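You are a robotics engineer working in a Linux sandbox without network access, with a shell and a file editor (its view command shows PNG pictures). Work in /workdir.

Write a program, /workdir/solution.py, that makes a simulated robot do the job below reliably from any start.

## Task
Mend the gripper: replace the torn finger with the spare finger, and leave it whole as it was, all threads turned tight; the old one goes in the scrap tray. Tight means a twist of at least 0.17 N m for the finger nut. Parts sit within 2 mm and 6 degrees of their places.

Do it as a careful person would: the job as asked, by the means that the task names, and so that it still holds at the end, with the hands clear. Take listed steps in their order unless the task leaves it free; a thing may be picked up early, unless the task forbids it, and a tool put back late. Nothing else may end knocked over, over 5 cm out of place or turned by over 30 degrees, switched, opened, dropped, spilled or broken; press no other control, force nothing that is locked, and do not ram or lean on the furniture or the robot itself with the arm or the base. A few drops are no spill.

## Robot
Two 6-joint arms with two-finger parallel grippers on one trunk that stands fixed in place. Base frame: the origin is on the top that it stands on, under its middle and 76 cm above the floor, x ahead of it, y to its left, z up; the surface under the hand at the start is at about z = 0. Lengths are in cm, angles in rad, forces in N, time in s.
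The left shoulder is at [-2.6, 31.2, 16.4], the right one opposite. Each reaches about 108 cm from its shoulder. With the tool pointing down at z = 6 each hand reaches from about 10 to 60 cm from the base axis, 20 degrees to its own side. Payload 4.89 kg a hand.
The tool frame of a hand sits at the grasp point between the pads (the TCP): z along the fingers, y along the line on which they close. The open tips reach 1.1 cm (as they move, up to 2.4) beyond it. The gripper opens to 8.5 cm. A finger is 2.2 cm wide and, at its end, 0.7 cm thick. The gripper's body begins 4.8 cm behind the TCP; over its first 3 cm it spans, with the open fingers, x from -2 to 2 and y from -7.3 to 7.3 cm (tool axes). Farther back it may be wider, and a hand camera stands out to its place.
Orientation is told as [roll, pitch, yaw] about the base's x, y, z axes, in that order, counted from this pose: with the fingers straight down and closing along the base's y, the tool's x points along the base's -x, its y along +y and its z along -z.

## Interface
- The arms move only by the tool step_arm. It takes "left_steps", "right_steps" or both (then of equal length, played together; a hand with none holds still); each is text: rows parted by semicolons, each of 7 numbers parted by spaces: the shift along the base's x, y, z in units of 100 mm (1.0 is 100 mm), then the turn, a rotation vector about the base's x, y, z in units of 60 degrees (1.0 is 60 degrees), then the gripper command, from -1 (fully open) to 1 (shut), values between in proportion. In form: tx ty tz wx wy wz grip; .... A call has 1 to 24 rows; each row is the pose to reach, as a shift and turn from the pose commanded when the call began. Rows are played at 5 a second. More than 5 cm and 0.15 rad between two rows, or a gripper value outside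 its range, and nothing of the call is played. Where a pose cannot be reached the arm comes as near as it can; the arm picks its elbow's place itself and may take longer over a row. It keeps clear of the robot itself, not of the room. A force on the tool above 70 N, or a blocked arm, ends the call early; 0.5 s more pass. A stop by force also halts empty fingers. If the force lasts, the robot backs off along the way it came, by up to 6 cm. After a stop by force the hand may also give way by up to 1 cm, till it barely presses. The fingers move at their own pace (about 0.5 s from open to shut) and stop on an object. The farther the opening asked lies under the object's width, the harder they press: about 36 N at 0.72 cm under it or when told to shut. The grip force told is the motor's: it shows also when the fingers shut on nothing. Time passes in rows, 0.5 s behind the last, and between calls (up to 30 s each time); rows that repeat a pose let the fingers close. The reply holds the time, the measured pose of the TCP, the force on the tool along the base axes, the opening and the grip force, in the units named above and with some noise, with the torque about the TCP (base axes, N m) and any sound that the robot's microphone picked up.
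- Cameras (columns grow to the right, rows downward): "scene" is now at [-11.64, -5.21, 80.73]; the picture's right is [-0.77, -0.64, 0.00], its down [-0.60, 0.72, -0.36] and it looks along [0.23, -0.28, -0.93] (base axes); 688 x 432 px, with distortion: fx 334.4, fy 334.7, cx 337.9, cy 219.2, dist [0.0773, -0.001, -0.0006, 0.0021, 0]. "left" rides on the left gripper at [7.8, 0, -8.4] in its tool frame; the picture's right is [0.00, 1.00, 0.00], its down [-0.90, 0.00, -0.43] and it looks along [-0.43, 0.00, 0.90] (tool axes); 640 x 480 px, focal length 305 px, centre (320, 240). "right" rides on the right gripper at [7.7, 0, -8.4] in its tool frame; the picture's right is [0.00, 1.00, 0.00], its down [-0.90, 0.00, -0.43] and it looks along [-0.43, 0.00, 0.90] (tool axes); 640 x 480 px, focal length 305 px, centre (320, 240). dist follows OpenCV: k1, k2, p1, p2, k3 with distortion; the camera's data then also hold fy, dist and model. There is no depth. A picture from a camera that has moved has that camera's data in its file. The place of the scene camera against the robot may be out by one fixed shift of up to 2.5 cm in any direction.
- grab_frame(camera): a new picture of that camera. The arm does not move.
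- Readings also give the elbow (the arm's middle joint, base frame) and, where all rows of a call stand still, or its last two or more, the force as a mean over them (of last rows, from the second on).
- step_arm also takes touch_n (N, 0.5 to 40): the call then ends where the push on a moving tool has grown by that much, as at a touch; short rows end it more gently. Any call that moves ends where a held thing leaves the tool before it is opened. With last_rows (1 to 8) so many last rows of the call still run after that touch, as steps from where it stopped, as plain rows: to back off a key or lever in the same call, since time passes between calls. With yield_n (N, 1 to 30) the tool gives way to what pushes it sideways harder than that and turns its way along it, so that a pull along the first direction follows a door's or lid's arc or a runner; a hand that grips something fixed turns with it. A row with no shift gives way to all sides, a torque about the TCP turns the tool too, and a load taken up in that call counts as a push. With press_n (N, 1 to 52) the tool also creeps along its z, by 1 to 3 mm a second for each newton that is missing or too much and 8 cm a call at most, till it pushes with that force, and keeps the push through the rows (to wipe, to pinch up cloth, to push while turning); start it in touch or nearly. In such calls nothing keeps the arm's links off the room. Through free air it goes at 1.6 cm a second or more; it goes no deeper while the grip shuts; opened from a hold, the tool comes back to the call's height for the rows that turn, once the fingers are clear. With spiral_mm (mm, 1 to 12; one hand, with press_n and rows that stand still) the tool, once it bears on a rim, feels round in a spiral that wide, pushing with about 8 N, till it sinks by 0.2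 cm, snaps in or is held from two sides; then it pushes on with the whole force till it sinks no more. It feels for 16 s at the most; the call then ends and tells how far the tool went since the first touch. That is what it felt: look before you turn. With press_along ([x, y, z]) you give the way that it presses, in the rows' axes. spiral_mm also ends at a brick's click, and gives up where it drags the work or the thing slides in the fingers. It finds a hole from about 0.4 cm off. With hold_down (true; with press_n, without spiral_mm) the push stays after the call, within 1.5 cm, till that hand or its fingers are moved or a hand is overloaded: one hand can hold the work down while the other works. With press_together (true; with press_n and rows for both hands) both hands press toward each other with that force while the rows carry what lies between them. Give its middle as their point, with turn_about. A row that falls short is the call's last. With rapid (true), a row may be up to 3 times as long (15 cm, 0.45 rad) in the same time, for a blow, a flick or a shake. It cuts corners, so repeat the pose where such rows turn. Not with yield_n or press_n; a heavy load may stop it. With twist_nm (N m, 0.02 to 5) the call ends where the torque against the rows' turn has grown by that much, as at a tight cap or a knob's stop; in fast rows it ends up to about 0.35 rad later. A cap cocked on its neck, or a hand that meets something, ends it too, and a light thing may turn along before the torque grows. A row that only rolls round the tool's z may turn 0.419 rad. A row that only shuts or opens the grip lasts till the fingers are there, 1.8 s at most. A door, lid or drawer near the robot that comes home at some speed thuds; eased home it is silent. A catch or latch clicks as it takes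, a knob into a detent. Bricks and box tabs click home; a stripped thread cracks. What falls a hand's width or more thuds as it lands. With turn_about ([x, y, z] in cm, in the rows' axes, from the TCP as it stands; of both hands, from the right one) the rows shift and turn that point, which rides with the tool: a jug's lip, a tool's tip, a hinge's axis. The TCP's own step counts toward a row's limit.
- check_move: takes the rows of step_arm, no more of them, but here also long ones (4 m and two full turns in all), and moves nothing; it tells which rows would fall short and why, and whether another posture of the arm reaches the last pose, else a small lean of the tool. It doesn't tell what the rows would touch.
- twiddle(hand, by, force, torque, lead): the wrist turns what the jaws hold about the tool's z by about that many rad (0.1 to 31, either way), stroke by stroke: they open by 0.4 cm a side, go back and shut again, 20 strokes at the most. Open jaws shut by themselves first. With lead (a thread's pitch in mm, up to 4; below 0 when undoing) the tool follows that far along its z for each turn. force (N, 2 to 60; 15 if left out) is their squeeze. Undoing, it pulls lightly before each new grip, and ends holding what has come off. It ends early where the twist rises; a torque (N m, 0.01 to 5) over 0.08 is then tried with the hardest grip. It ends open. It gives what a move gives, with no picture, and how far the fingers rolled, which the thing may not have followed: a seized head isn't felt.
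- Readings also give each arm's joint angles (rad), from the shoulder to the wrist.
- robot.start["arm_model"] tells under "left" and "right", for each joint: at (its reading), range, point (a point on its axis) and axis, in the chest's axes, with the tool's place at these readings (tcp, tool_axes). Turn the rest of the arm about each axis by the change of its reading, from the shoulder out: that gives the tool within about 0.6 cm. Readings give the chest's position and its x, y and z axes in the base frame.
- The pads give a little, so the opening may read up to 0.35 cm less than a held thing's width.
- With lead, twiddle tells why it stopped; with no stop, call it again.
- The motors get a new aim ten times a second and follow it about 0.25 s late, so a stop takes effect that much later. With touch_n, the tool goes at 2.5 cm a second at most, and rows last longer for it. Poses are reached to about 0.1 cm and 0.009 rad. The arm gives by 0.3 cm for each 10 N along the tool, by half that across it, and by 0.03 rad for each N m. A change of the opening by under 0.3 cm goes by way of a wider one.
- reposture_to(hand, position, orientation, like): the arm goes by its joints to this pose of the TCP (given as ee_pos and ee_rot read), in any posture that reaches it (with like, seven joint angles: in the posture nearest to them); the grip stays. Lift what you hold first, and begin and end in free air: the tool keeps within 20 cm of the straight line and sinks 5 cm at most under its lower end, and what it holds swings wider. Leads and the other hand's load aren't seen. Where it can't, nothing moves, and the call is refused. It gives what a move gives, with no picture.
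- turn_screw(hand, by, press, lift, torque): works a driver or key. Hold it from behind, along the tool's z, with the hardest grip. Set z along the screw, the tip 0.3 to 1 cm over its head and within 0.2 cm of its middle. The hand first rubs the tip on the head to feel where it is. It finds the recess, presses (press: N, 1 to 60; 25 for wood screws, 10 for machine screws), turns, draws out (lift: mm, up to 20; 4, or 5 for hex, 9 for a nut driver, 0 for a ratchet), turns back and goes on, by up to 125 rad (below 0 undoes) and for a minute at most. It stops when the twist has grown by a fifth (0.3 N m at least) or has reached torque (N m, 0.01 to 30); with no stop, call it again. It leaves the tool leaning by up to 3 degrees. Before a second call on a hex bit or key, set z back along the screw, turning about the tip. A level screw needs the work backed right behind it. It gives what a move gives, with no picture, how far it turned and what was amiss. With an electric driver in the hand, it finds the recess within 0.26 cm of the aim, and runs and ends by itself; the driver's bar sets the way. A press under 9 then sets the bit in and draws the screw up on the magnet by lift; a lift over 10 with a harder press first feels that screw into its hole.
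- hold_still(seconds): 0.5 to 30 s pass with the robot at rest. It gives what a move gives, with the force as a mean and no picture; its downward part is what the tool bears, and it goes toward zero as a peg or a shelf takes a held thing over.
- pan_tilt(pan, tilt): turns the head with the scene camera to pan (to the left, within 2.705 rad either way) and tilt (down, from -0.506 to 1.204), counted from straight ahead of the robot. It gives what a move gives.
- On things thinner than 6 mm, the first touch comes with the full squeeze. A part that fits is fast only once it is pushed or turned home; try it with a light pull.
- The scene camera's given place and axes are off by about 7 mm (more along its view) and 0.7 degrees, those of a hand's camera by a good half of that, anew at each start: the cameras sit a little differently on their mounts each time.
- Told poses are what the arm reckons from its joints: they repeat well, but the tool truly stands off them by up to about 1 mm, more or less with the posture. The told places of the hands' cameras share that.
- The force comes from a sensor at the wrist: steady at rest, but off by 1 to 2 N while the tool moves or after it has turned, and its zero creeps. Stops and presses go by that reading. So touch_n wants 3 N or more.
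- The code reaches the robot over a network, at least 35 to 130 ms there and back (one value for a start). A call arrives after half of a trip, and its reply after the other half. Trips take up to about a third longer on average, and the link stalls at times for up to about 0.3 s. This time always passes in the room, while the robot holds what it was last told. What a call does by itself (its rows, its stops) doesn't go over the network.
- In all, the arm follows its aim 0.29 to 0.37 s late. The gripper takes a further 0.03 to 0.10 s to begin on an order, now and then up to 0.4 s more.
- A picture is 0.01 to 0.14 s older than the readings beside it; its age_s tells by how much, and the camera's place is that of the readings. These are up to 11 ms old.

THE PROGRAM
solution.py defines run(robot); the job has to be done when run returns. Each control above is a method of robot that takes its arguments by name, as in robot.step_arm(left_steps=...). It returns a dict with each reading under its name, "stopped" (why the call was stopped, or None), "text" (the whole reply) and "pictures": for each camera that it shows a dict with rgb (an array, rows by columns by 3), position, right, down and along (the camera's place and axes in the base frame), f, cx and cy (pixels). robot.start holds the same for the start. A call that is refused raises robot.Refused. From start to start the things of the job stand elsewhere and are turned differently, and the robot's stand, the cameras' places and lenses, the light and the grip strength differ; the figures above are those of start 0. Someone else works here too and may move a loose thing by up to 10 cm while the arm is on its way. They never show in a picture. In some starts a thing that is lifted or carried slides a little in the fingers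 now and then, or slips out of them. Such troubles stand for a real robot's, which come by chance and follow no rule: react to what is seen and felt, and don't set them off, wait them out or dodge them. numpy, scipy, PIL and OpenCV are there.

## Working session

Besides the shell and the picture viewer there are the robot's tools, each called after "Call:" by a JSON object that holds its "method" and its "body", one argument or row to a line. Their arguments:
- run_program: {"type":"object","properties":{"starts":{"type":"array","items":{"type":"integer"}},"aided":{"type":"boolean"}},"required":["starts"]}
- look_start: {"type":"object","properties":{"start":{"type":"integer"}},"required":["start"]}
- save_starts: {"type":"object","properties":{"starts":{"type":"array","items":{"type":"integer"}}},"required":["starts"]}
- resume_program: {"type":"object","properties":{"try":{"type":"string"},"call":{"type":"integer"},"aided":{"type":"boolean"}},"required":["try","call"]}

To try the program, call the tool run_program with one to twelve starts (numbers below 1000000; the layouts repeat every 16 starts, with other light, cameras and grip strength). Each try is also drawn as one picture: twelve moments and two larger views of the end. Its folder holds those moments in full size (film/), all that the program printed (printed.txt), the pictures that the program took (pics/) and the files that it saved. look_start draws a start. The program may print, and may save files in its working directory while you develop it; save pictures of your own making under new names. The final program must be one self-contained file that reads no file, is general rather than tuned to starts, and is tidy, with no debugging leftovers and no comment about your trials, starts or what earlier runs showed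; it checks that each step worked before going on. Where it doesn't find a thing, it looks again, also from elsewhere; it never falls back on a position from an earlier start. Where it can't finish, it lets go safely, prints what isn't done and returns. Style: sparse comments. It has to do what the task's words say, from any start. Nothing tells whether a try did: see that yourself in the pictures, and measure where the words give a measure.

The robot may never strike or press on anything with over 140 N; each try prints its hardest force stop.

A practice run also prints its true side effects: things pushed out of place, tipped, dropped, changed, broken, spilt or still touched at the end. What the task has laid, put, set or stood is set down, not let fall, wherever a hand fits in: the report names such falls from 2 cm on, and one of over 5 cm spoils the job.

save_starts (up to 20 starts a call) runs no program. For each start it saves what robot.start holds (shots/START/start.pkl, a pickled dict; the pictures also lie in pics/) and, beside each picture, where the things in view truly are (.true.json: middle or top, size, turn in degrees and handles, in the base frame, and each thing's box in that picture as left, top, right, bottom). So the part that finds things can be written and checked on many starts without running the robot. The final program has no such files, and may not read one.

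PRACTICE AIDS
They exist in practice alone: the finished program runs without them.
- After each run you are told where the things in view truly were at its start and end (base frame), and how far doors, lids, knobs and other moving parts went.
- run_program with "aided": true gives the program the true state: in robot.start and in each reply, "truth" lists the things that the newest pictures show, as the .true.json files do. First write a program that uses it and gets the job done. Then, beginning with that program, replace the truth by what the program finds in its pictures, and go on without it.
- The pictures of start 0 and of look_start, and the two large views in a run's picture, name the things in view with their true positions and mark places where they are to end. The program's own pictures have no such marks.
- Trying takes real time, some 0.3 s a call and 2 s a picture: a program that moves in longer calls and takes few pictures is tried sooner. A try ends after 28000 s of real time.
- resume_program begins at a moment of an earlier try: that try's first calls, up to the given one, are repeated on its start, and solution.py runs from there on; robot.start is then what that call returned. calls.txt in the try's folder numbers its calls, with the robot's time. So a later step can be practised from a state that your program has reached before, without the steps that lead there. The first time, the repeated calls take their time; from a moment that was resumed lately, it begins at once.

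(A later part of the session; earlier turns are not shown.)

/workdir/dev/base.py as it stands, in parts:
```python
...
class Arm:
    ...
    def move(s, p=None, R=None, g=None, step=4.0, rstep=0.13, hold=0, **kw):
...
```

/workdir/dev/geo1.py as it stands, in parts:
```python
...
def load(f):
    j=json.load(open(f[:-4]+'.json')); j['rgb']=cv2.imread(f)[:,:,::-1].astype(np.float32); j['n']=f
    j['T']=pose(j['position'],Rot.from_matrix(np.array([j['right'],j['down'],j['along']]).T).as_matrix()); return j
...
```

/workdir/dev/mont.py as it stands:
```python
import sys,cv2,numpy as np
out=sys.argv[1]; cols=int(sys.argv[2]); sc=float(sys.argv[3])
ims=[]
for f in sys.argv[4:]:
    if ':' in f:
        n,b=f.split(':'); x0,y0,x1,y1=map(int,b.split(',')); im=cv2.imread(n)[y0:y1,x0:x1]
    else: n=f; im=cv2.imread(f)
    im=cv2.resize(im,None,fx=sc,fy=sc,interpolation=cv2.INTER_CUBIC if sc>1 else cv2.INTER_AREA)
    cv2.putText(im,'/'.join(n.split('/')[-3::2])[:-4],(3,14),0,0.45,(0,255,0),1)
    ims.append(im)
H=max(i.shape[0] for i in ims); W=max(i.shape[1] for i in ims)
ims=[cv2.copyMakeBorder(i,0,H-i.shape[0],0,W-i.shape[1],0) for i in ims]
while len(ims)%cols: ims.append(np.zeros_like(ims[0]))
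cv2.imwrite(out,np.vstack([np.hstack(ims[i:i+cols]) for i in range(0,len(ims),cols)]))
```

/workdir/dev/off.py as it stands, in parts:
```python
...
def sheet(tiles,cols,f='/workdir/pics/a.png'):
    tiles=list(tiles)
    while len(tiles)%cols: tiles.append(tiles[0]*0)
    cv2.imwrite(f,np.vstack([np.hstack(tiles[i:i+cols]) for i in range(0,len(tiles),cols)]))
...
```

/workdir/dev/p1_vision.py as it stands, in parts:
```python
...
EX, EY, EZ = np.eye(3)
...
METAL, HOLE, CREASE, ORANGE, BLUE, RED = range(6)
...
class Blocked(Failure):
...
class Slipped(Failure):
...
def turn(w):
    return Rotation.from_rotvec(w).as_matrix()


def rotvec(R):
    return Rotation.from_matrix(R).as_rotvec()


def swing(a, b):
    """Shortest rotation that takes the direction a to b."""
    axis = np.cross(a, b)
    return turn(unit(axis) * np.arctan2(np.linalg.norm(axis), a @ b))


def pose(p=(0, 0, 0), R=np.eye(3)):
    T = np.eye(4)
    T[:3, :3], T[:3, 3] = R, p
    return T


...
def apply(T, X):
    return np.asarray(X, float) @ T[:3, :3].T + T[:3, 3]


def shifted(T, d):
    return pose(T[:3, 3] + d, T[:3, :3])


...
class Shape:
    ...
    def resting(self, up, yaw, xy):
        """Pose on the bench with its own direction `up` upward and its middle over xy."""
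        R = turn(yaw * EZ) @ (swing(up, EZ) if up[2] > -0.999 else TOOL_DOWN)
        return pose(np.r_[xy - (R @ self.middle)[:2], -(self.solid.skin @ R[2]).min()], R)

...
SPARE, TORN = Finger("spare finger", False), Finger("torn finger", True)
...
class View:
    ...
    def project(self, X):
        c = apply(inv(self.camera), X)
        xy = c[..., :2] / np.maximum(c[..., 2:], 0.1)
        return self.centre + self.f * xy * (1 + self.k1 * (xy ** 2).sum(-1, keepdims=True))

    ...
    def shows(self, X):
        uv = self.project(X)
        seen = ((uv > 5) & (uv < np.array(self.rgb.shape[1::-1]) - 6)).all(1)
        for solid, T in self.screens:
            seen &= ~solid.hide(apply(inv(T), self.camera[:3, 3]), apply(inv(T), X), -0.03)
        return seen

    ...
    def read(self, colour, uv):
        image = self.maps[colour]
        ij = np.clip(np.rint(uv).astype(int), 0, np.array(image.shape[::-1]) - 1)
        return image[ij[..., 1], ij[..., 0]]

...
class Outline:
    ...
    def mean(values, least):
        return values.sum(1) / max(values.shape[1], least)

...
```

```bash
cd /workdir && ls runs/004_start1/pics runs/006_start1 && cat runs/004_start1/printed.txt | cut -c1-420 | head -50 && python3 dev/mont.py pics/a.png 3 0.7 runs/004_start1/pics/016_left.png runs/004_start1/pics/018_left.png runs/004_start1/pics/021_left.png runs/004_start1/pics/023_left.png runs/004_start1/pics/026_left.png runs/004_start1/pics/031_left.png
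```

```text
runs/004_start1/pics:
000_left.json
000_left.png
000_right.json
000_right.png
000_scene.json
000_scene.png
014_scene.json
014_scene.png
016_left.json
016_left.png
018_left.json
018_left.png
021_left.json
021_left.png
023_left.json
023_left.png
026_left.json
026_left.png
031_left.json
031_left.png
034_left.json
034_left.png
035_scene.json
035_scene.png
037_left.json
037_left.png
040_left.json
040_left.png

runs/006_start1:
calls.txt
film
film.png
pics
printed.txt
solution.py
time: 5.2 | ee_pos: [29.19, -48.17, 50.02] | ee_rot: [-0.004, -0.002, 0.0] | wrist_force: [0.2, 0.8, -0.1] | moment: [-0.08, 0.0, 0.01] | finger_gap: 8.51 | grasp_force: 0.0 | joint angles: [-0.852, -0.564, 0.0, 1.543, 0.983, 1.571, -0.852] | elbow: [-8.4, -24.49, 52.29] | right joints allow a turn about the tool's z of: [3.84, -2.094] STOP: None
time: 15.8 | ee_pos: [-17.74, -38.34, 49.95] | ee_rot: [-0.002, 0.0, -3.035] | wrist_force: [0.8, -2.0, -1.2] | moment: [0.2, -0.1, -0.04] | finger_gap: 8.51 | grasp_force: 0.1 | joint angles: [2.4, -0.562, 0.0, 1.543, 0.983, 1.573, -0.85] | elbow: [22.21, -57.79, 52.41] | right joints allow a turn about the tool's z of: [3.84, -2.094] STOP: None
time: 17.8 | ee_pos: [21.94, -12.02, 30.03] | ee_rot: [0.002, -0.003, 0.0] | wrist_force: [0.2, -0.3, -0.1] | moment: [0.05, 0.05, 0.02] | finger_gap: 8.51 | grasp_force: 0.1 | joint angles: [1.045, 0.136, 0.0, 1.545, 1.681, 1.574, 1.044] | elbow: [8.29, 36.72, 58.5] | left joints allow a turn about the tool's z of: [4.014, -1.92] STOP: None
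time: 20.0 | ee_pos: [14.0, -17.09, 15.99] | ee_rot: [0.0, 0.0, -0.002] | wrist_force: [0.1, -0.2, 0.1] | mean force: [-0.01, -0.74, -0.27] | moment: [0.04, 0.02, 0.02] | finger_gap: 8.51 | grasp_force: 0.3 | joint angles: [1.21, 0.302, 0.0, 1.71, 2.014, 1.571, 1.208] | elbow: [9.79, 29.9, 57.0] | left joints allow a turn about the tool's z of: [4.189, -1.745] STOP: None
time: 23.9 | ee_pos: [14.0, -17.08, 15.98] | ee_rot: [-0.004, -0.002, -1.571] | wrist_force: [-0.5, -0.1, 0.6] | mean force: [-0.57, -0.25, 0.65] | moment: [0.06, -0.15, -0.02] | finger_gap: 8.51 | grasp_force: 0.0 | joint angles: [1.208, 0.302, 0.0, 1.71, 2.014, 1.567, -0.363] | elbow: [9.79, 29.9, 57.0] | left joints allow a turn about the tool's z of: [2.618, -3.316] STOP: None
time: 27.8 | ee_pos: [14.0, -17.11, 15.98] | ee_rot: [-0.004, -0.002, -3.136] | wrist_force: [-0.9, 0.1, 1.4] | mean force: [-0.81, -0.11, 1.31] | moment: [0.04, -0.24, -0.04] | finger_gap: 8.51 | grasp_force: 0.1 | joint angles: [1.21, 0.305, 0.0, 1.705, 2.007, 1.569, -1.927] | elbow: [9.9, 29.79, 56.9] | left joints allow a turn about the tool's z of: [1.047, -4.887] STOP: None
time: 30.0 | ee_pos: [14.0, -17.12, 15.97] | ee_rot: [-0.003, -0.004, 2.573] | wrist_force: [-0.8, -0.5, 1.2] | mean force: [-0.87, -0.15, 1.19] | moment: [0.11, -0.23, -0.04] | finger_gap: 8.51 | grasp_force: 0.0 | joint angles: [1.21, 0.305, 0.0, 1.705, 2.007, 1.573, -2.499] | elbow: [9.9, 29.79, 56.9] | left joints allow a turn about the tool's z of: [0.524, -5.411] STOP: None
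time: 34.2 | ee_pos: [13.98, -17.09, 16.02] | ee_rot: [-0.002, -0.002, -1.572] | wrist_force: [-0.7, 0.0, 0.8] | moment: [0.04, -0.17, -0.03] | finger_gap: 8.51 | grasp_force: 0.0 | joint angles: [1.208, 0.302, 0.0, 1.712, 2.014, 1.567, -0.363] | elbow: [9.8, 29.89, 57.0] | left joints allow a turn about the tool's z of: [2.618, -3.316] STOP: None
time: 37.6 | ee_pos: [13.98, -17.09, 16.01] | ee_rot: [0.0, -0.002, 0.002] | wrist_force: [-0.1, -0.5, 0.0] | moment: [0.06, 0.0, 0.0] | finger_gap: 8.51 | grasp_force: 0.0 | joint angles: [1.211, 0.302, 0.0, 1.71, 2.016, 1.573, 1.213] | elbow: [9.8, 29.89, 57.0] | left joints allow a turn about the tool's z of: [4.189, -1.745] STOP: None
time: 41.3 | ee_pos: [13.99, -17.11, 15.99] | ee_rot: [0.0, -0.002, 1.569] | wrist_force: [1.1, -0.3, -0.6] | mean force: [0.68, -0.43, -0.6] | moment: [-0.01, 0.24, 0.03] | finger_gap: 3.89 | grasp_force: 0.0 | joint angles: [1.21, 0.304, 0.0, 1.707, 2.009, 1.571, 2.779] | elbow: [9.79, 29.78, 56.9] | left joints allow a turn about the tool's z of: [5.76, -0.175] STOP: None
time: 43.9 | ee_pos: [13.99, -17.09, 10.78] | ee_rot: [0.0, -0.002, 1.567] | wrist_force: [1.2, -0.5, -0.7] | mean force: [0.84, -0.42, -0.53] | moment: [0.01, 0.25, 0.04] | finger_gap: 3.89 | grasp_force: 0.0 | joint angles: [1.21, 0.365, 0.0, 1.775, 2.136, 1.571, 2.777] | elbow: [10.7, 27.61, 56.09] | left joints allow a turn about the tool's z of: [5.76, -0.175] STOP: None
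time: 46.3 | ee_pos: [13.97, -17.1, 10.8] | ee_rot: [0.002, -0.002, 1.567] | wrist_force: [-0.4, -0.4, 0.2] | mean force: [-0.13, -0.43, 0.01] | moment: [0.0, 0.25, 0.03] | finger_gap: 2.29 | grasp_force: 27.7 | joint angles: [1.21, 0.365, 0.0, 1.775, 2.136, 1.571, 2.779] | elbow: [10.7, 27.61, 56.09] | left joints allow a turn about the tool's z of: [5.76, -0.175] STOP: None
time: 78.5 | ee_pos: [13.95, -17.15, 10.9] | ee_rot: [-0.002, -0.005, 1.281] | wrist_force: [0.7, -0.1, -0.4] | mean force: [0.65, -0.14, -0.57] | moment: [-0.02, 0.17, 0.03] | finger_gap: 3.4 | grasp_force: 0.1 | joint angles: [1.213, 0.365, 0.0, 1.772, 2.131, 1.576, 2.494] | elbow: [10.7, 27.61, 56.09] | fingers rolled: -6.004 | strokes: 3 STOP: None
```

View /workdir/pics/a.png

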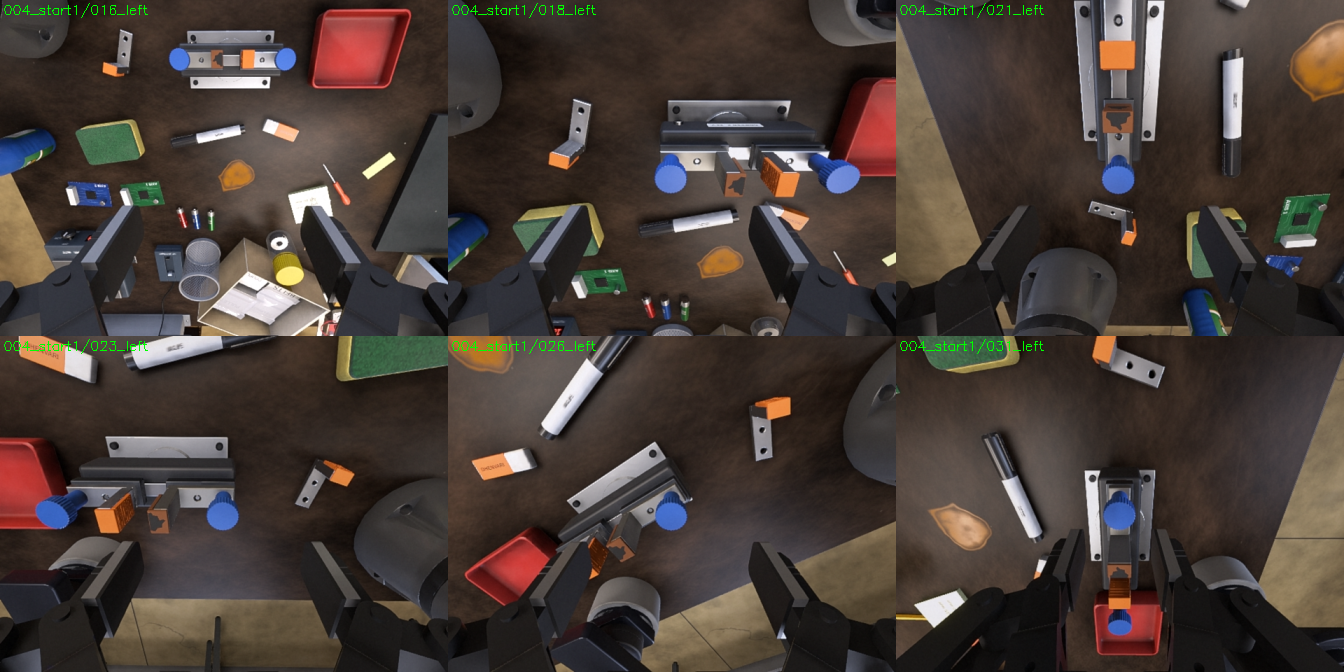

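View /workdir/start0/pics/000_scene.png

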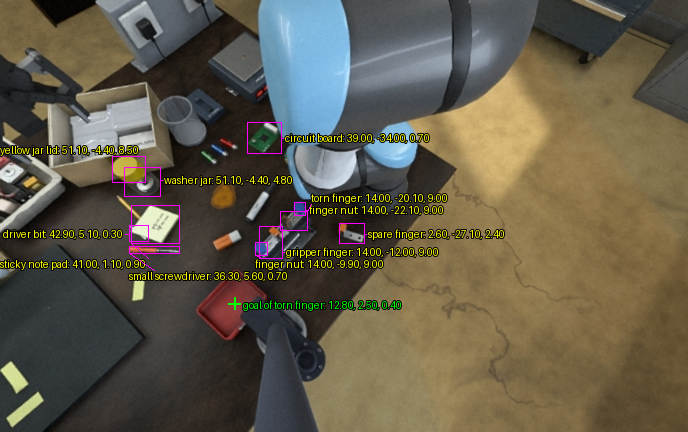

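```bash
cd /workdir && python3 - <<'E'
import pickle
s=pickle.load(open('shots/1/start.pkl','rb'))
print([k for k in s])
import json
for side in ('left','right'):
    print(side, s['arm_model'][side] if not isinstance(s['arm_model'][side],dict) else {k:v for k,v in s['arm_model'][side].items()})
print({k:v for k,v in s['pictures']['left'].items() if k!='rgb'})
E
cut -c1-500 runs/006_start1/printed.txt | tail -32; cut -c1-400 runs/007_start1/printed.txt | head -40
```

```text
['stopped', 'text', 'time', 'left_ee_pos', 'left_ee_rot', 'left_wrist_force', 'left_moment', 'left_finger_gap', 'left_grasp_force', 'left_joint angles', 'left_elbow', 'right_ee_pos', 'right_ee_rot', 'right_wrist_force', 'right_moment', 'right_finger_gap', 'right_grasp_force', 'right_joint angles', 'right_elbow', 'chest position', 'chest axes', 'head pan, tilt', 'pictures', 'arm_model']
left {'at': [0.67911, 0.09041, 0.0, 1.40534, 1.49627, 1.57062, 0.67789], 'range': [[-2.96706, 2.96706], [-1.65806, 1.95477], [0.0, 0.0], [0.03491, 2.86234], [-1.15192, 4.76475], [-2.96706, 2.96706], [-3.05433, 3.05433]], 'point': [[6.0, 42.0, 0.0], [-2.67, 31.26, 0.0], [-2.67, 31.26, 0.0], [8.55, 39.05, 42.33], [38.97, 14.5, 45.27], [30.99, 4.61, 45.27], [38.77, -1.67, 35.27]], 'axis': [[0.0, 0.0, -1.0], [0.628, 0.7782, 0.0], [0.0, 0.0, 0.0], [0.628, 0.7782, 0.0], [-0.628, -0.7782, 0.0], [0.7782, -0.628, 0.0005], [-0.0003, 0.0005, 1.0]], 'slides': [False, False, False, False, False, False, False], 'tcp': [38.78, -1.68, 21.07], 'tool_axes': [[-1.0, 0.0012, -0.0003], [0.0012, 1.0, -0.0005], [0.0003, -0.0005, -1.0]]}
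right {'at': [-0.84875, -0.13142, 0.0, 1.80642, 1.67621, 1.57097, -0.8484], 'range': [[-2.96706, 2.96706], [-1.65806, 1.95477], [0.0, 0.0], [0.03491, 2.86234], [-1.15192, 4.76475], [-2.96706, 2.96706], [-3.05433, 3.05433]], 'point': [[6.0, -42.0, 0.0], [16.36, -32.88, 0.0], [16.36, -32.88, 0.0], [2.84, -37.36, 42.14], [28.61, -66.62, 38.06], [38.14, -58.22, 38.06], [44.76, -65.74, 28.07]], 'axis': [[0.0, 0.0, 1.0], [0.7505, 0.6609, 0.0], [0.0, 0.0, 0.0], [0.7505, 0.6609, 0.0], [-0.7505, -0.6609, 0.0], [-0.6609, 0.7505, -0.0013], [0.0007, -0.0012, -1.0]], 'slides': [False, False, False, False, False, False, False], 'tcp': [44.77, -65.75, 13.87], 'tool_axes': [[-1.0, 0.0004, -0.0007], [0.0004, 1.0, -0.0012], [0.0007, -0.0012, -1.0]]}
{'position': array([31.11, -1.68, 45.91]), 'right': array([ 8.e-04,  1.e+00, -5.e-04]), 'down': array([ 9.023e-01, -4.000e-04,  4.312e-01]), 'along': array([ 4.312e-01, -8.000e-04, -9.023e-01]), 'f': 305.0, 'cx': 320.0, 'cy': 240.0, 'age_s': 0.087}
   T spare finger [12.9, -27.4, 2.4] 162.0 0 [0.0, 4.9]; finger nut [14.0, -4.9, 9.0] -90.0 0 [7.4, 10.6]; finger nut [5.0, -20.1, 1.6] -1.0 0 [0.0, 3.2]; torn finger [14.0, -15.1, 16.0] -90.0 0 [13.6, 18.4]
time: 274.4 | ee_pos: [16.99, -14.95, 15.96] | ee_rot: [-0.002, -0.003, -0.004] | wrist_force: [-0.5, 0.5, -0.9] | mean force: [-0.44, 0.13, -0.74] | moment: [-0.08, -0.07, -0.01] | finger_gap: 1.8 | grasp_force: 27.6
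   T spare finger [12.9, -27.4, 2.4] 162.0 0 [0.0, 4.9]; finger nut [14.0, -4.9, 9.0] -90.0 0 [7.4, 10.6]; finger nut [5.0, -20.1, 1.6] -1.0 0 [0.0, 3.2]; torn finger [14.6, -15.0, 13.8] -180.0 4 [11.2, 16.4]
time: 276.4 | ee_pos: [14.0, -14.96, 15.98] | ee_rot: [0.0, -0.005, 0.49] | wrist_force: [-0.3, -0.1, -1.0] | mean force: [-0.08, 0.0, -0.95] | moment: [0.02, -0.03, 0.01] | finger_gap: 1.8 | grasp_force: 27.7
   T spare finger [12.9, -27.4, 2.4] 162.0 0 [0.0, 4.9]; finger nut [14.0, -4.9, 9.0] -90.0 0 [7.4, 10.6]; finger nut [5.0, -20.1, 1.6] -1.0 0 [0.0, 3.2]; torn finger [11.9, -16.1, 13.8] -152.0 4 [11.2, 16.4]
time: 278.1 | ee_pos: [13.98, -14.92, 18.06] | ee_rot: [-0.003, -0.007, -0.007] | wrist_force: [-0.5, -0.5, -1.0] | moment: [0.06, -0.07, -0.01] | finger_gap: 1.8 | grasp_force: 27.9
time: 280.0 | ee_pos: [15.41, 7.57, 17.98] | ee_rot: [-0.004, -0.007, -0.005] | wrist_force: [-0.3, -0.3, -0.8] | moment: [0.06, -0.06, 0.01] | finger_gap: 1.8 | grasp_force: 27.9
   T spare finger [12.9, -27.4, 2.4] 162.0 0 [0.0, 4.9]; finger nut [14.0, -4.9, 9.0] -90.0 0 [7.4, 10.6]; torn finger [13.0, 7.6, 15.7] 180.0 5 [13.0, 18.4]
every row is in reach
time: 286.7 | ee_pos: [10.95, 7.62, 17.96] | ee_rot: [0.0, -0.005, 3.138] | wrist_force: [-1.0, 0.0, -0.2] | moment: [0.09, -0.27, -0.05] | finger_gap: 1.8 | grasp_force: 27.2
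   T spare finger [12.9, -27.4, 2.4] 162.0 0 [0.0, 4.9]; finger nut [14.0, -4.9, 9.0] -90.0 0 [7.4, 10.6]; finger nut [5.0, -20.1, 1.6] -1.0 0 [0.0, 3.2]; torn finger [13.4, 7.6, 15.5] 0.0 9 [12.6, 18.3]
every row is in reach
time: 288.8 | ee_pos: [11.0, 7.6, 5.96] | ee_rot: [0.002, -0.005, 3.14] | wrist_force: [-1.4, 0.2, 0.4] | moment: [0.04, -0.33, -0.05] | finger_gap: 1.8 | grasp_force: 27.8
time: 290.7 | ee_pos: [10.95, 7.6, 5.73] | ee_rot: [0.0, -0.004, 3.14] | wrist_force: [-0.1, 0.6, 0.4] | moment: [-0.1, -0.02, -0.01] | finger_gap: 1.8 | grasp_force: 27.6 | stopped in row 6 (left hand): the force on the tool changed by as much as was asked; the commanded pose now lies on the row's line, as far along as the tool got
time: 292.4 | ee_pos: [10.95, 7.6, 5.73] | ee_rot: [0.0, -0.004, 3.14] | wrist_force: [-0.2, 0.5, 0.1] | mean force: [-0.09, 0.43, 0.02] | moment: [-0.07, -0.02, -0.02] | finger_gap: 3.53 | grasp_force: 0.0
   T spare finger [12.9, -27.4, 2.4] 162.0 0 [0.0, 4.9]; finger nut [14.0, -4.9, 9.0] -90.0 0 [7.4, 10.6]; torn finger [13.9, 7.6, 2.8] 0.0 0 [0.4, 5.3]
time: 294.2 | ee_pos: [11.05, 7.48, 17.98] | ee_rot: [0.002, -0.004, 3.14] | wrist_force: [0.5, 0.4, -0.3] | moment: [-0.05, 0.06, -0.02] | finger_gap: 3.53 | grasp_force: 0.1
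   T spare finger [12.9, -27.4, 2.4] 162.0 0 [0.0, 4.9]; finger nut [14.0, -4.9, 9.0] -90.0 0 [7.4, 10.6]; finger nut [5.0, -20.1, 1.6] -1.0 0 [0.0, 3.2]; torn finger [13.9, 7.6, 2.8] 0.0 0 [0.4, 5.3]
time: 297.7 | ee_pos: [16.04, -20.08, 18.01] | ee_rot: [-0.005, 0.002, -1.574] | wrist_force: [-0.1, 0.8, -0.8] | moment: [-0.13, 0.07, 0.02] | finger_gap: 3.53 | grasp_force: 0.0
time: 300.4 | ee_pos: [15.22, -28.16, 18.37] | ee_rot: [-0.003, 0.0, -0.318] | wrist_force: [0.7, 0.5, -1.2] | moment: [-0.13, 0.23, 0.04] | finger_gap: 3.53 | grasp_force: 0.0
time: 302.1 | ee_pos: [15.23, -28.13, 9.37] | ee_rot: [-0.002, 0.0, -0.318] | wrist_force: [0.7, 0.1, -0.9] | mean force: [0.86, 0.03, -1.19] | moment: [-0.09, 0.21, 0.03] | finger_gap: 3.53 | grasp_force: 0.1
   T spare finger [12.9, -27.4, 2.4] 162.0 0 [0.0, 4.9]; finger nut [14.0, -4.9, 9.0] -90.0 0 [7.4, 10.6]; torn finger [13.9, 7.6, 2.8] 0.0 0 [0.4, 5.3]
time: 304.3 | ee_pos: [15.19, -28.15, 4.37] | ee_rot: [-0.002, 0.0, -0.318] | wrist_force: [1.0, 0.5, -0.8] | mean force: [0.69, 0.29, -0.86] | moment: [-0.1, 0.25, 0.05] | finger_gap: 3.53 | grasp_force: 0.0
   T spare finger [12.9, -27.4, 2.4] 162.0 0 [0.0, 4.9]; finger nut [14.0, -4.9, 9.0] -90.0 0 [7.4, 10.6]; torn finger [13.9, 7.6, 2.8] 0.0 0 [0.4, 5.3]
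time: 306.6 | ee_pos: [15.2, -28.15, 4.38] | ee_rot: [-0.002, 0.0, -0.318] | wrist_force: [1.0, 0.7, -0.6] | mean force: [0.78, 0.67, -0.6] | moment: [-0.12, 0.23, 0.04] | finger_gap: 1.8 | grasp_force: 27.6
   T spare finger [12.9, -27.4, 2.4] 162.0 0 [0.0, 4.9]; finger nut [14.0, -4.9, 9.0] -90.0 0 [7.4, 10.6]; torn finger [13.9, 7.6, 2.8] 0.0 0 [0.4, 5.3]
time: 308.0 | ee_pos: [15.23, -28.18, 16.42] | ee_rot: [-0.002, 0.0, -0.318] | wrist_force: [0.4, 0.1, -1.4] | moment: [-0.07, 0.15, 0.02] | finger_gap: 1.8 | grasp_force: 27.4
   T spare finger [12.9, -27.4, 14.4] 162.0 0 [12.0, 16.9]; finger nut [14.0, -4.9, 9.0] -90.0 0 [7.4, 10.6]; finger nut [5.0, -20.1, 1.6] -1.0 0 [0.0, 3.2]; torn finger [13.9, 7.6, 2.8] 0.0 0 [0.4, 5.3]
time: 312.3 | ee_pos: [14.05, -12.74, 15.97] | ee_rot: [-0.002, 0.002, 1.567] | wrist_force: [1.2, -0.1, -2.0] | mean force: [1.46, 0.28, -2.18] | moment: [-0.08, 0.38, 0.07] | finger_gap: 1.8 | grasp_force: 28.2
   T spare finger [14.1, -15.2, 14.0] -90.0 0 [11.6, 16.5]; finger nut [14.0, -4.9, 9.0] -90.0 0 [7.4, 10.6]; finger nut [5.0, -20.1, 1.6] -1.0 0 [0.0, 3.2]; torn finger [13.9, 7.6, 2.8] 0.0 0 [0.4, 5.3]
time: 313.7 | ee_pos: [14.04, -12.59, 12.42] | ee_rot: [0.0, 0.0, 1.565] | wrist_force: [0.5, 6.4, 3.7] | mean force: [0.91, 5.74, 2.26] | moment: [-0.11, 0.49, 0.01] | finger_gap: 1.8 | grasp_force: 28.0
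   T spare finger [14.1, -15.0, 10.8] -90.0 6 [8.0, 13.5]; finger nut [14.0, -4.9, 9.0] -90.0 0 [7.4, 10.6]; finger nut [5.0, -20.1, 1.6] -1.0 0 [0.0, 3.2]; torn finger [13.9, 7.6, 2.8] 0.0 0 [0.4, 5.3]
(5.6, -9, 4.4) -0.47 every row is in reach
(7.6, -10, 4.4) -0.47 every row is in reach
(0.8, -15.3, 4.4) -0.38 left hand would fall short: row 1 (row 1: the arm would meet the robot's body; short by 2.4 cm and 0.052 rad; no clear posture reaches the last pose from here; it does with the tool turned by [-0.105, 0.244, 0.0] rad about the base axes)
(2, -21, 4.4) -0.5 every row is in reach
(0, -29.3, 4.4) -1.78 every row is in reach
(4.8, -26.2, 4.4) 0.38 every row is in reach
(2.6, -14.4, 4.4) -2.67 left hand would fall short: row 1 (row 1: the arm would meet the robot's body; short by 1.0 cm and 0.157 rad; no clear posture reaches the last pose from here; it does with the tool turned by [0.227, 0.122, 0.0] rad about the base axes)
(8, 0, 8) 0 left hand would fall short: row 1 (row 1: the arm would meet the robot's body; short by 2.6 cm and 0.0 rad; no clear posture reaches the last pose from here; it does with the tool turned by [-0.192, 0.192, 0.0] rad about the base axes)
(5, 0, 20) 0 left hand would fall short: row 1 (row 1: the arm would meet the robot's body; short by 2.8 cm and 0.0 rad; no clear posture reaches the last pose from here; it does with the tool turned by [-0.192, 0.192, 0.0] rad about the base axes)
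(8, 0, 20) -3.1 every row is in reach
(10, 0, 30) 0 every row is in reach
(14, 0, 30) 0 every row is in reach
(14, 0, 20) 0 every row is in reach
(0, -8, 8) -1.57 left hand would fall short: row 1 (row 1: the arm would meet the robot's body; short by 4.2 cm and 0.314 rad; no clear posture reaches the last pose from here; it does with the tool turned by [0.0, 0.262, 0.0] rad about the base axes)
(6, -33, 5) 0 left hand would fall short: row 1 (row 1: the arm would meet the other arm; short by 7.0 cm and 0.0 rad; no clear posture reaches the last pose from here)
(14, -22.7, 11) 1.57 every row is in reach
time: 250.3 | ee_pos: [14.01, -17.15, 15.06] | ee_rot: [-0.003, -0.004, -0.005] | wrist_force: [0.0, 0.0, 0.2] | mean force: [-0.26, -0.4, 0.13] | moment: [0.02, 0.01, 0.0] | finger_gap: 2.29 | grasp_force: 27.9
   T spare finger [12.9, -27.4, 2.4] 162.0 0 [0.0, 4.9]; finger nut [14.0, -4.9, 9.0] -90.0 0 [7.4, 10.6]; finger nut [14.0, -17.2, 13.3] -1.0 0 [11.7, 14.9]; torn finger [14.0, -15.1, 9.0] -90.0 0 [6.6, 11.5]
time: 251.7 | ee_pos: [13.98, -17.05, 12.16] | ee_rot: [-0.003, -0.004, -0.005] | wrist_force: [0.1, -0.7, 0.9] | mean force: [0.06, -0.69, 0.05] | moment: [0.12, 0.02, 0.01] | finger_gap: 2.29 | grasp_force: 27.7
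   T spare finger [12.9, -27.4, 2.4] 162.0 0 [0.0, 4.9]; finger nut [14.0, -4.9, 9.0] -90.0 0 [7.4, 10.6]; finger nut [14.0, -17.1, 10.4] -1.0 0 [8.8, 12.0]; torn finger [14.0, -15.1, 9.0] -90.0 0 [6.6, 11.5]
time: 255.8 | ee_pos: [13.99, -17.09, 11.34] | ee_rot: [-0.003, -0.004, -0.005] | wrist_force: [0.0, -0.2, 0.3] | moment: [0.03, 0.02, -0.01] | finger_gap: 2.29 | grasp_force: 27.5 | stopped in row 17 (left hand): the force on the tool changed by as much as was asked; the commanded pose now lies on the row's line, as far along as the tool got
   T spare finger [12.9, -27.4, 2.4] 162.0 0 [0.0, 4.9]; finger nut [14.0, -4.9, 9.0] -90.0 0 [7.4, 10.6]; finger nut [14.0, -17.1, 9.6] -1.0 0 [8.0, 11.2]; torn finger [14.0, -15.1, 9.0] -90.0 0 [6.6, 11.5]
time: 257.7 | ee_pos: [13.99, -17.09, 11.34] | ee_rot: [-0.003, -0.004, -0.005] | wrist_force: [0.2, 0.0, -0.2] | mean force: [-0.15, -0.04, -0.11] | moment: [-0.01, 0.03, -0.01] | finger_gap: 3.2 | grasp_force: 0.1
   T spare finger [12.9, -27.4, 2.4] 162.0 0 [0.0, 4.9]; finger nut [14.0, -4.9, 9.0] -90.0 0 [7.4, 10.6]; finger nut [14.0, -17.1, 9.6] -1.0 0 [8.0, 11.2]; torn finger [14.0, -15.1, 9.0] -90.0 0 [6.6, 11.5]
time: 322.1 | ee_pos: [13.97, -17.13, 11.17] | ee_rot: [-0.007, 0.003, 2.452] | wrist_force: [-0.9, 0.2, 0.5] | mean force: [-0.96, -0.05, 0.39] | moment: [0.02, -0.23, -0.07] | finger_gap: 3.4 | grasp_force: 0.1 | fingers rolled: 19.548 | strokes: 7
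   T spare finger [12.9, -27.4, 2.4] 162.0 0 [0.0, 4.9]; finger nut [14.0, -4.9, 9.0] -90.0 0 [7.4, 10.6]; finger nut [14.0, -17.1, 9.3] -40.0 0 [7.7, 10.9]; torn finger [14.0, -15.1, 9.0] -90.0 0 [6.6, 11.5]
time: 397.4 | ee_pos: [14.0, -17.07, 11.08] | ee_rot: [0.01, 0.007, -2.726] | wrist_force: [-1.2, 0.1, 0.5] | mean force: [-1.03, -0.16, 0.51] | moment: [0.04, -0.29, -0.06] | finger_gap: 3.4 | grasp_force: 0.0 | fingers rolled: 17.907 | strokes: 8 | stopped: the twist at the wrist rose to the torque asked for
   T spare finger [12.9, -27.4, 2.4] 162.0 0 [0.0, 4.9]; finger nut [14.0, -4.9, 9.0] -90.0 0 [7.4, 10.6]; finger nut [14.0, -17.1, 9.0] -20.0 0 [7.4, 10.6]; torn finger [14.0, -15.1, 9.0] -90.0 0 [6.6, 11.5]
time: 399.4 | ee_pos: [14.0, -17.07, 11.1] | ee_rot: [0.01, 0.007, -2.726] | wrist_force: [-0.9, -0.1, 1.2] | mean force: [-0.99, -0.17, 1.14] | moment: [0.04, -0.24, -0.07] | finger_gap: 2.29 | grasp_force: 27.7
time: 400.5 | ee_pos: [14.0, -17.07, 11.1] | ee_rot: [0.01, 0.007, -2.735] | wrist_force: [0.0, 0.2, 0.4] | moment: [-0.02, -0.04, -0.15] | finger_gap: 2.29 | grasp_force: 27.7 | stopped in row 3 (left hand): the torque grew by the amount asked; the commanded pose is now the measured one
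   T spare finger [12.9, -27.4, 2.4] 162.0 0 [0.0, 4.9]; finger nut [14.0, -4.9, 9.0] -90.0 0 [7.4, 10.6]; finger nut [14.0, -17.1, 9.0] -20.0 0 [7.4, 10.6]; torn finger [14.0, -15.1, 9.0] -90.0 0 [6.6, 11.5]
time: 402.2 | ee_pos: [14.0, -17.07, 11.1] | ee_rot: [0.011, 0.007, -2.731] | wrist_force: [0.2, -0.1, -0.2] | mean force: [0.12, 0.14, 0.05] | moment: [0.01, -0.01, -0.04] | finger_gap: 2.29 | grasp_force: 28.4
time: 403.9 | ee_pos: [14.0, -17.06, 11.09] | ee_rot: [0.009, 0.007, -2.731] | wrist_force: [0.2, 0.3, -0.2] | mean force: [-0.1, 0.24, -0.19] | moment: [-0.02, 0.03, -0.01] | finger_gap: 3.24 | grasp_force: 0.1
   T spare finger [12.9, -27.4, 2.4] 162.0 0 [0.0, 4.9]; finger nut [14.0, -4.9, 9.0] -90.0 0 [7.4, 10.6]; finger nut [14.0, -17.1, 9.0] -20.0 0 [7.4, 10.6]; torn finger [14.0, -15.1, 9.0] -90.0 0 [6.6, 11.5]
```

```bash
cd /workdir && cat > dev/p2_arm.py <<'E'


# ---------------------------------------------------------------- arm

OPEN = 8.5


def wrap(angle):
    return (angle + np.pi) % (2 * np.pi) - np.pi


def heading(v):
    return np.arctan2(v[1], v[0])


def downward(yaw):
    return turn(yaw * EZ) @ TOOL_DOWN


def raised(T, z):
    return shifted(T, max(z - T[2, 3], 0) * EZ)


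class Hand:
    """One arm; every move starts from its measured pose."""

    def __init__(self, robot, side):
        self.robot, self.side = robot, side
        model = robot.start["arm_model"][side]
        self.base = np.array(model["point"][0]) * (1, 1, 0)
        self.sense = np.sign(model["axis"][0][2])
        self.opening, self.held_width = OPEN, None
        self.note(robot.start)

    def note(self, reply):
        side = self.side
        self.tool = pose(reply[f"{side}_ee_pos"], Rotation.from_euler("xyz", reply[f"{side}_ee_rot"]).as_matrix() @ TOOL_DOWN)
        self.gap, self.joints = reply[f"{side}_finger_gap"], reply[f"{side}_joint angles"]
        self.force = np.array(reply.get(f"{side}_mean force", reply[f"{side}_wrist_force"]))
        self.moment = np.array(reply[f"{side}_moment"])
        if self.held_width and self.gap < 0.5:
            self.held_width = None
            raise Slipped("the part slipped out of the fingers")
        return reply["stopped"]

    def easy_yaw(self, point):
        """The yaw at which the wrist is in the middle of its range with the tool at a point."""
        return self.sense * self.joints[0] + wrap(heading(point - self.base) - heading(self.tool[:3, 3] - self.base))

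    def angles(self, T):
        """Tilt of the tool from straight down, and its yaw as the wrist has to wind to reach it."""
        tilt, easy = swing(-EZ, T[:3, 2]), self.easy_yaw(T[:3, 3])
        return np.r_[rotvec(tilt)[:2], easy + wrap(heading(tilt.T @ -T[:3, 0]) - easy)]

    def path(self, waypoints, step=3.0, start=None):
        poses, a = [], self.tool if start is None else start
        for b in waypoints:
            u, v, d = self.angles(a), self.angles(b), b[:3, 3] - a[:3, 3]
            count = int(max(np.linalg.norm(d) / step, (np.linalg.norm((v - u)[:2]) + abs(v - u)[2]) / 0.135)) + 1
            for s in np.arange(1, count + 1) / count:
                w = u + s * (v - u)
                poses.append(pose(a[:3, 3] + s * d, turn(w * (1, 1, 0)) @ downward(w[2])))
            a = b
        return poses

    def rows(self, poses):
        grip = np.clip(1 - 2 * self.opening / OPEN, -1, 1)
        rows = [np.r_[(T[:3, 3] - self.tool[:3, 3]) / 10, rotvec(T[:3, :3] @ self.tool[:3, :3].T) / (np.pi / 3), grip] for T in poses]
        return {f"{self.side}_steps": "; ".join(" ".join(f"{x:.5f}" for x in row) for row in rows)}

    def reaches(self, waypoints):
        poses = self.path(waypoints)
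        stride = max(3, -(-len(poses) // 22))
        try:
            reply = self.robot.check_move(**self.rows(poses[::-stride][::-1]))
        except self.robot.Refused:
            return False
        return "every row is in reach" in reply["text"]

    def play(self, poses, **stops):
        """Follow the poses. Returns whether one of the given stops ended the move."""
        for i in range(0, len(poses), 22):
            part = poses[i:i + 22]
            stopped = self.note(self.robot.step_arm(**self.rows(part + part[-1:]), **stops))
            if stopped and stops:
                return True
            miss = inv(part[-1]) @ self.tool
            if stopped or np.linalg.norm(miss[:3, 3]) > 1 or np.linalg.norm(rotvec(miss[:3, :3])) > 0.06:
                raise Blocked(f"the {self.side} arm stopped short: {stopped or 'out of reach'}")
        return False

    def go(self, *waypoints, step=3.0, **stops):
        return self.play(self.path(waypoints, step), **stops)

    def settle(self, target):
        for _ in range(3):
            self.go(target)
            miss = inv(target) @ self.tool
            if np.linalg.norm(miss[:3, 3]) < 0.03 and np.linalg.norm(rotvec(miss[:3, :3])) < 0.008:
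                break

    def rest(self, rows=4):
        self.note(self.robot.step_arm(**self.rows([self.tool] * rows)))

    def set_opening(self, opening):
        self.opening, self.held_width = opening, None
        self.rest(5)

    def twiddle(self, **how):
        self.held_width = None
        stopped = self.note(self.robot.twiddle(hand=self.side, **how))
        self.opening = self.gap
        return stopped or ""

    def picture(self):
        return self.robot.grab_frame(camera=self.side)["pictures"][self.side]
E
grep -n "mean" runs/007_start1/calls.txt | head -3; head -c 1500 runs/007_start1/calls.txt
```

```text
1 1.7 s step_arm
2 2.8 s step_arm
3 3.9 s step_arm
4 5.2 s step_arm
5 7.0 s step_arm
6 8.7 s step_arm
7 10.4 s step_arm
8 12.1 s step_arm
9 14.0 s step_arm
10 15.8 s step_arm
11 15.9 s grab_frame
12 17.8 s step_arm
13 17.9 s grab_frame
14 20.0 s step_arm
15 20.2 s grab_frame
16 23.9 s step_arm
17 24.0 s grab_frame
18 27.8 s step_arm
19 27.9 s grab_frame
20 30.0 s step_arm
21 30.1 s grab_frame
22 34.2 s step_arm
23 37.6 s step_arm
24 41.3 s step_arm
25 41.4 s grab_frame
26 43.9 s step_arm
27 44.1 s grab_frame
28 44.2 s grab_frame
29 46.3 s step_arm
30 46.5 s grab_frame
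31 78.5 s twiddle
32 78.6 s grab_frame
33 150.0 s twiddle
34 150.2 s grab_frame
35 223.1 s twiddle
36 223.3 s grab_frame
37 240.5 s twiddle
38 240.6 s grab_frame
39 242.6 s step_arm
40 242.7 s grab_frame
41 245.8 s step_arm
42 245.9 s grab_frame
43 246.9 s step_arm
44 247.0 s grab_frame
45 247.1 s check_move
46 247.2 s check_move
47 247.4 s check_move
48 247.5 s check_move
49 247.6 s check_move
50 247.7 s check_move
51 247.8 s check_move
52 248.0 s check_move
53 248.1 s check_move
54 248.2 s check_move
55 248.3 s check_move
56 248.5 s check_move
57 248.6 s check_move
58 248.7 s check_move
59 248.8 s check_move
60 248.9 s check_move
61 250.3 s step_arm
62 250.4 s grab_frame
63 251.7 s step_arm
64 251.8 s grab_frame
65 255.8 s step_arm
66 255.9 s grab_frame
67 257.7 s step_arm
68 257.8 s grab_frame
69 322.1 s twiddle
70 322.2 s grab_frame
71 397.4 s twiddle
72 397.5 s grab_frame
73 399.4 s step_arm
74 400.5 s step
```

```bash
cd /workdir/dev && cat > t2.py <<'E'
from off import *
R='/workdir/runs/004_start1/pics/'
off=pose([.168,.134,.55],turn([-.002,-.004,-.002]))
torn=pose([14,-17.1,6.6],turn(-EZ*np.pi/2)); good=pose([14,-4.9,6.6],turn(EZ*np.pi/2)); spare=SPARE.resting(EZ,np.radians(162),np.array([12.9,-27.4]))
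tiles=[]
for n,g in (('016',8.5),('018',8.5),('021',8.5),('023',8.5),('026',8.5),('031',3.9)):
    v=load(R+n+'_left.png',g,off)
    out=[]
    for T in (torn,good,spare):
        P=apply(T,SPARE.faces[:9,:3]); P=P[v.shows(P)]
        if not len(P): out.append('-'); continue
        uv=np.rint(v.project(P)).astype(int); c=v.rgb[uv[:,1],uv[:,0]]
        out.append(f"{np.median(c,0)} warm {((c[:,0]-c[:,2])/(c[:,0]+20)).mean():.2f} or {v.read(ORANGE,uv).mean():.2f}")
    print(n,out)
    rgb=cv2.GaussianBlur(v.rgb,(0,0),1.5); L=np.log(rgb+12)
    grad=np.hypot(cv2.Sobel(L,-1,1,0),cv2.Sobel(L,-1,0,1)).max(2)/8
    smooth=grad<0.02
    wood=np.median(L[smooth],0); d=L-wood; chroma=np.ptp(d,axis=2); light=d.mean(2)
    bare=(grad<0.035)&(chroma<0.35)&(np.abs(light)<0.95)
    im=v.rgb[:,:,::-1].copy(); im[~bare]=im[~bare]*0.5+(127,0,127); tiles.append(cv2.resize(im.astype(np.uint8),None,fx=.7,fy=.7))
sheet(tiles,3)
E
OMP_NUM_THREADS=1 python3 t2.py
```

```text
016 ['[106.  69.  65.] warm 0.28 or 0.30', '[255. 153.  75.] warm 0.66 or 1.00', '[255. 153.  73.] warm 0.66 or 1.00']
018 ['[132.  91.  64.] warm 0.29 or 0.40', '[238. 138.  66.] warm 0.67 or 1.00', '[244. 145.  71.] warm 0.66 or 1.00']
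021 ['[68. 59. 60.] warm 0.24 or 0.30', '[236. 135.  62.] warm 0.68 or 1.00', '[238. 138.  63.] warm 0.67 or 1.00']
023 ['[102.  70.  58.] warm 0.29 or 0.32', '[228. 130.  60.] warm 0.68 or 1.00', '[226. 134.  65.] warm 0.66 or 1.00']
026 ['[118.  80.  56.] warm 0.32 or 0.39', '[227. 133.  71.] warm 0.63 or 1.00', '[239. 142.  70.] warm 0.65 or 1.00']
031 ['[141.  87.  57.] warm 0.34 or 0.50', '[228. 129.  57.] warm 0.69 or 1.00', '[229. 135.  67.] warm 0.65 or 1.00']
```

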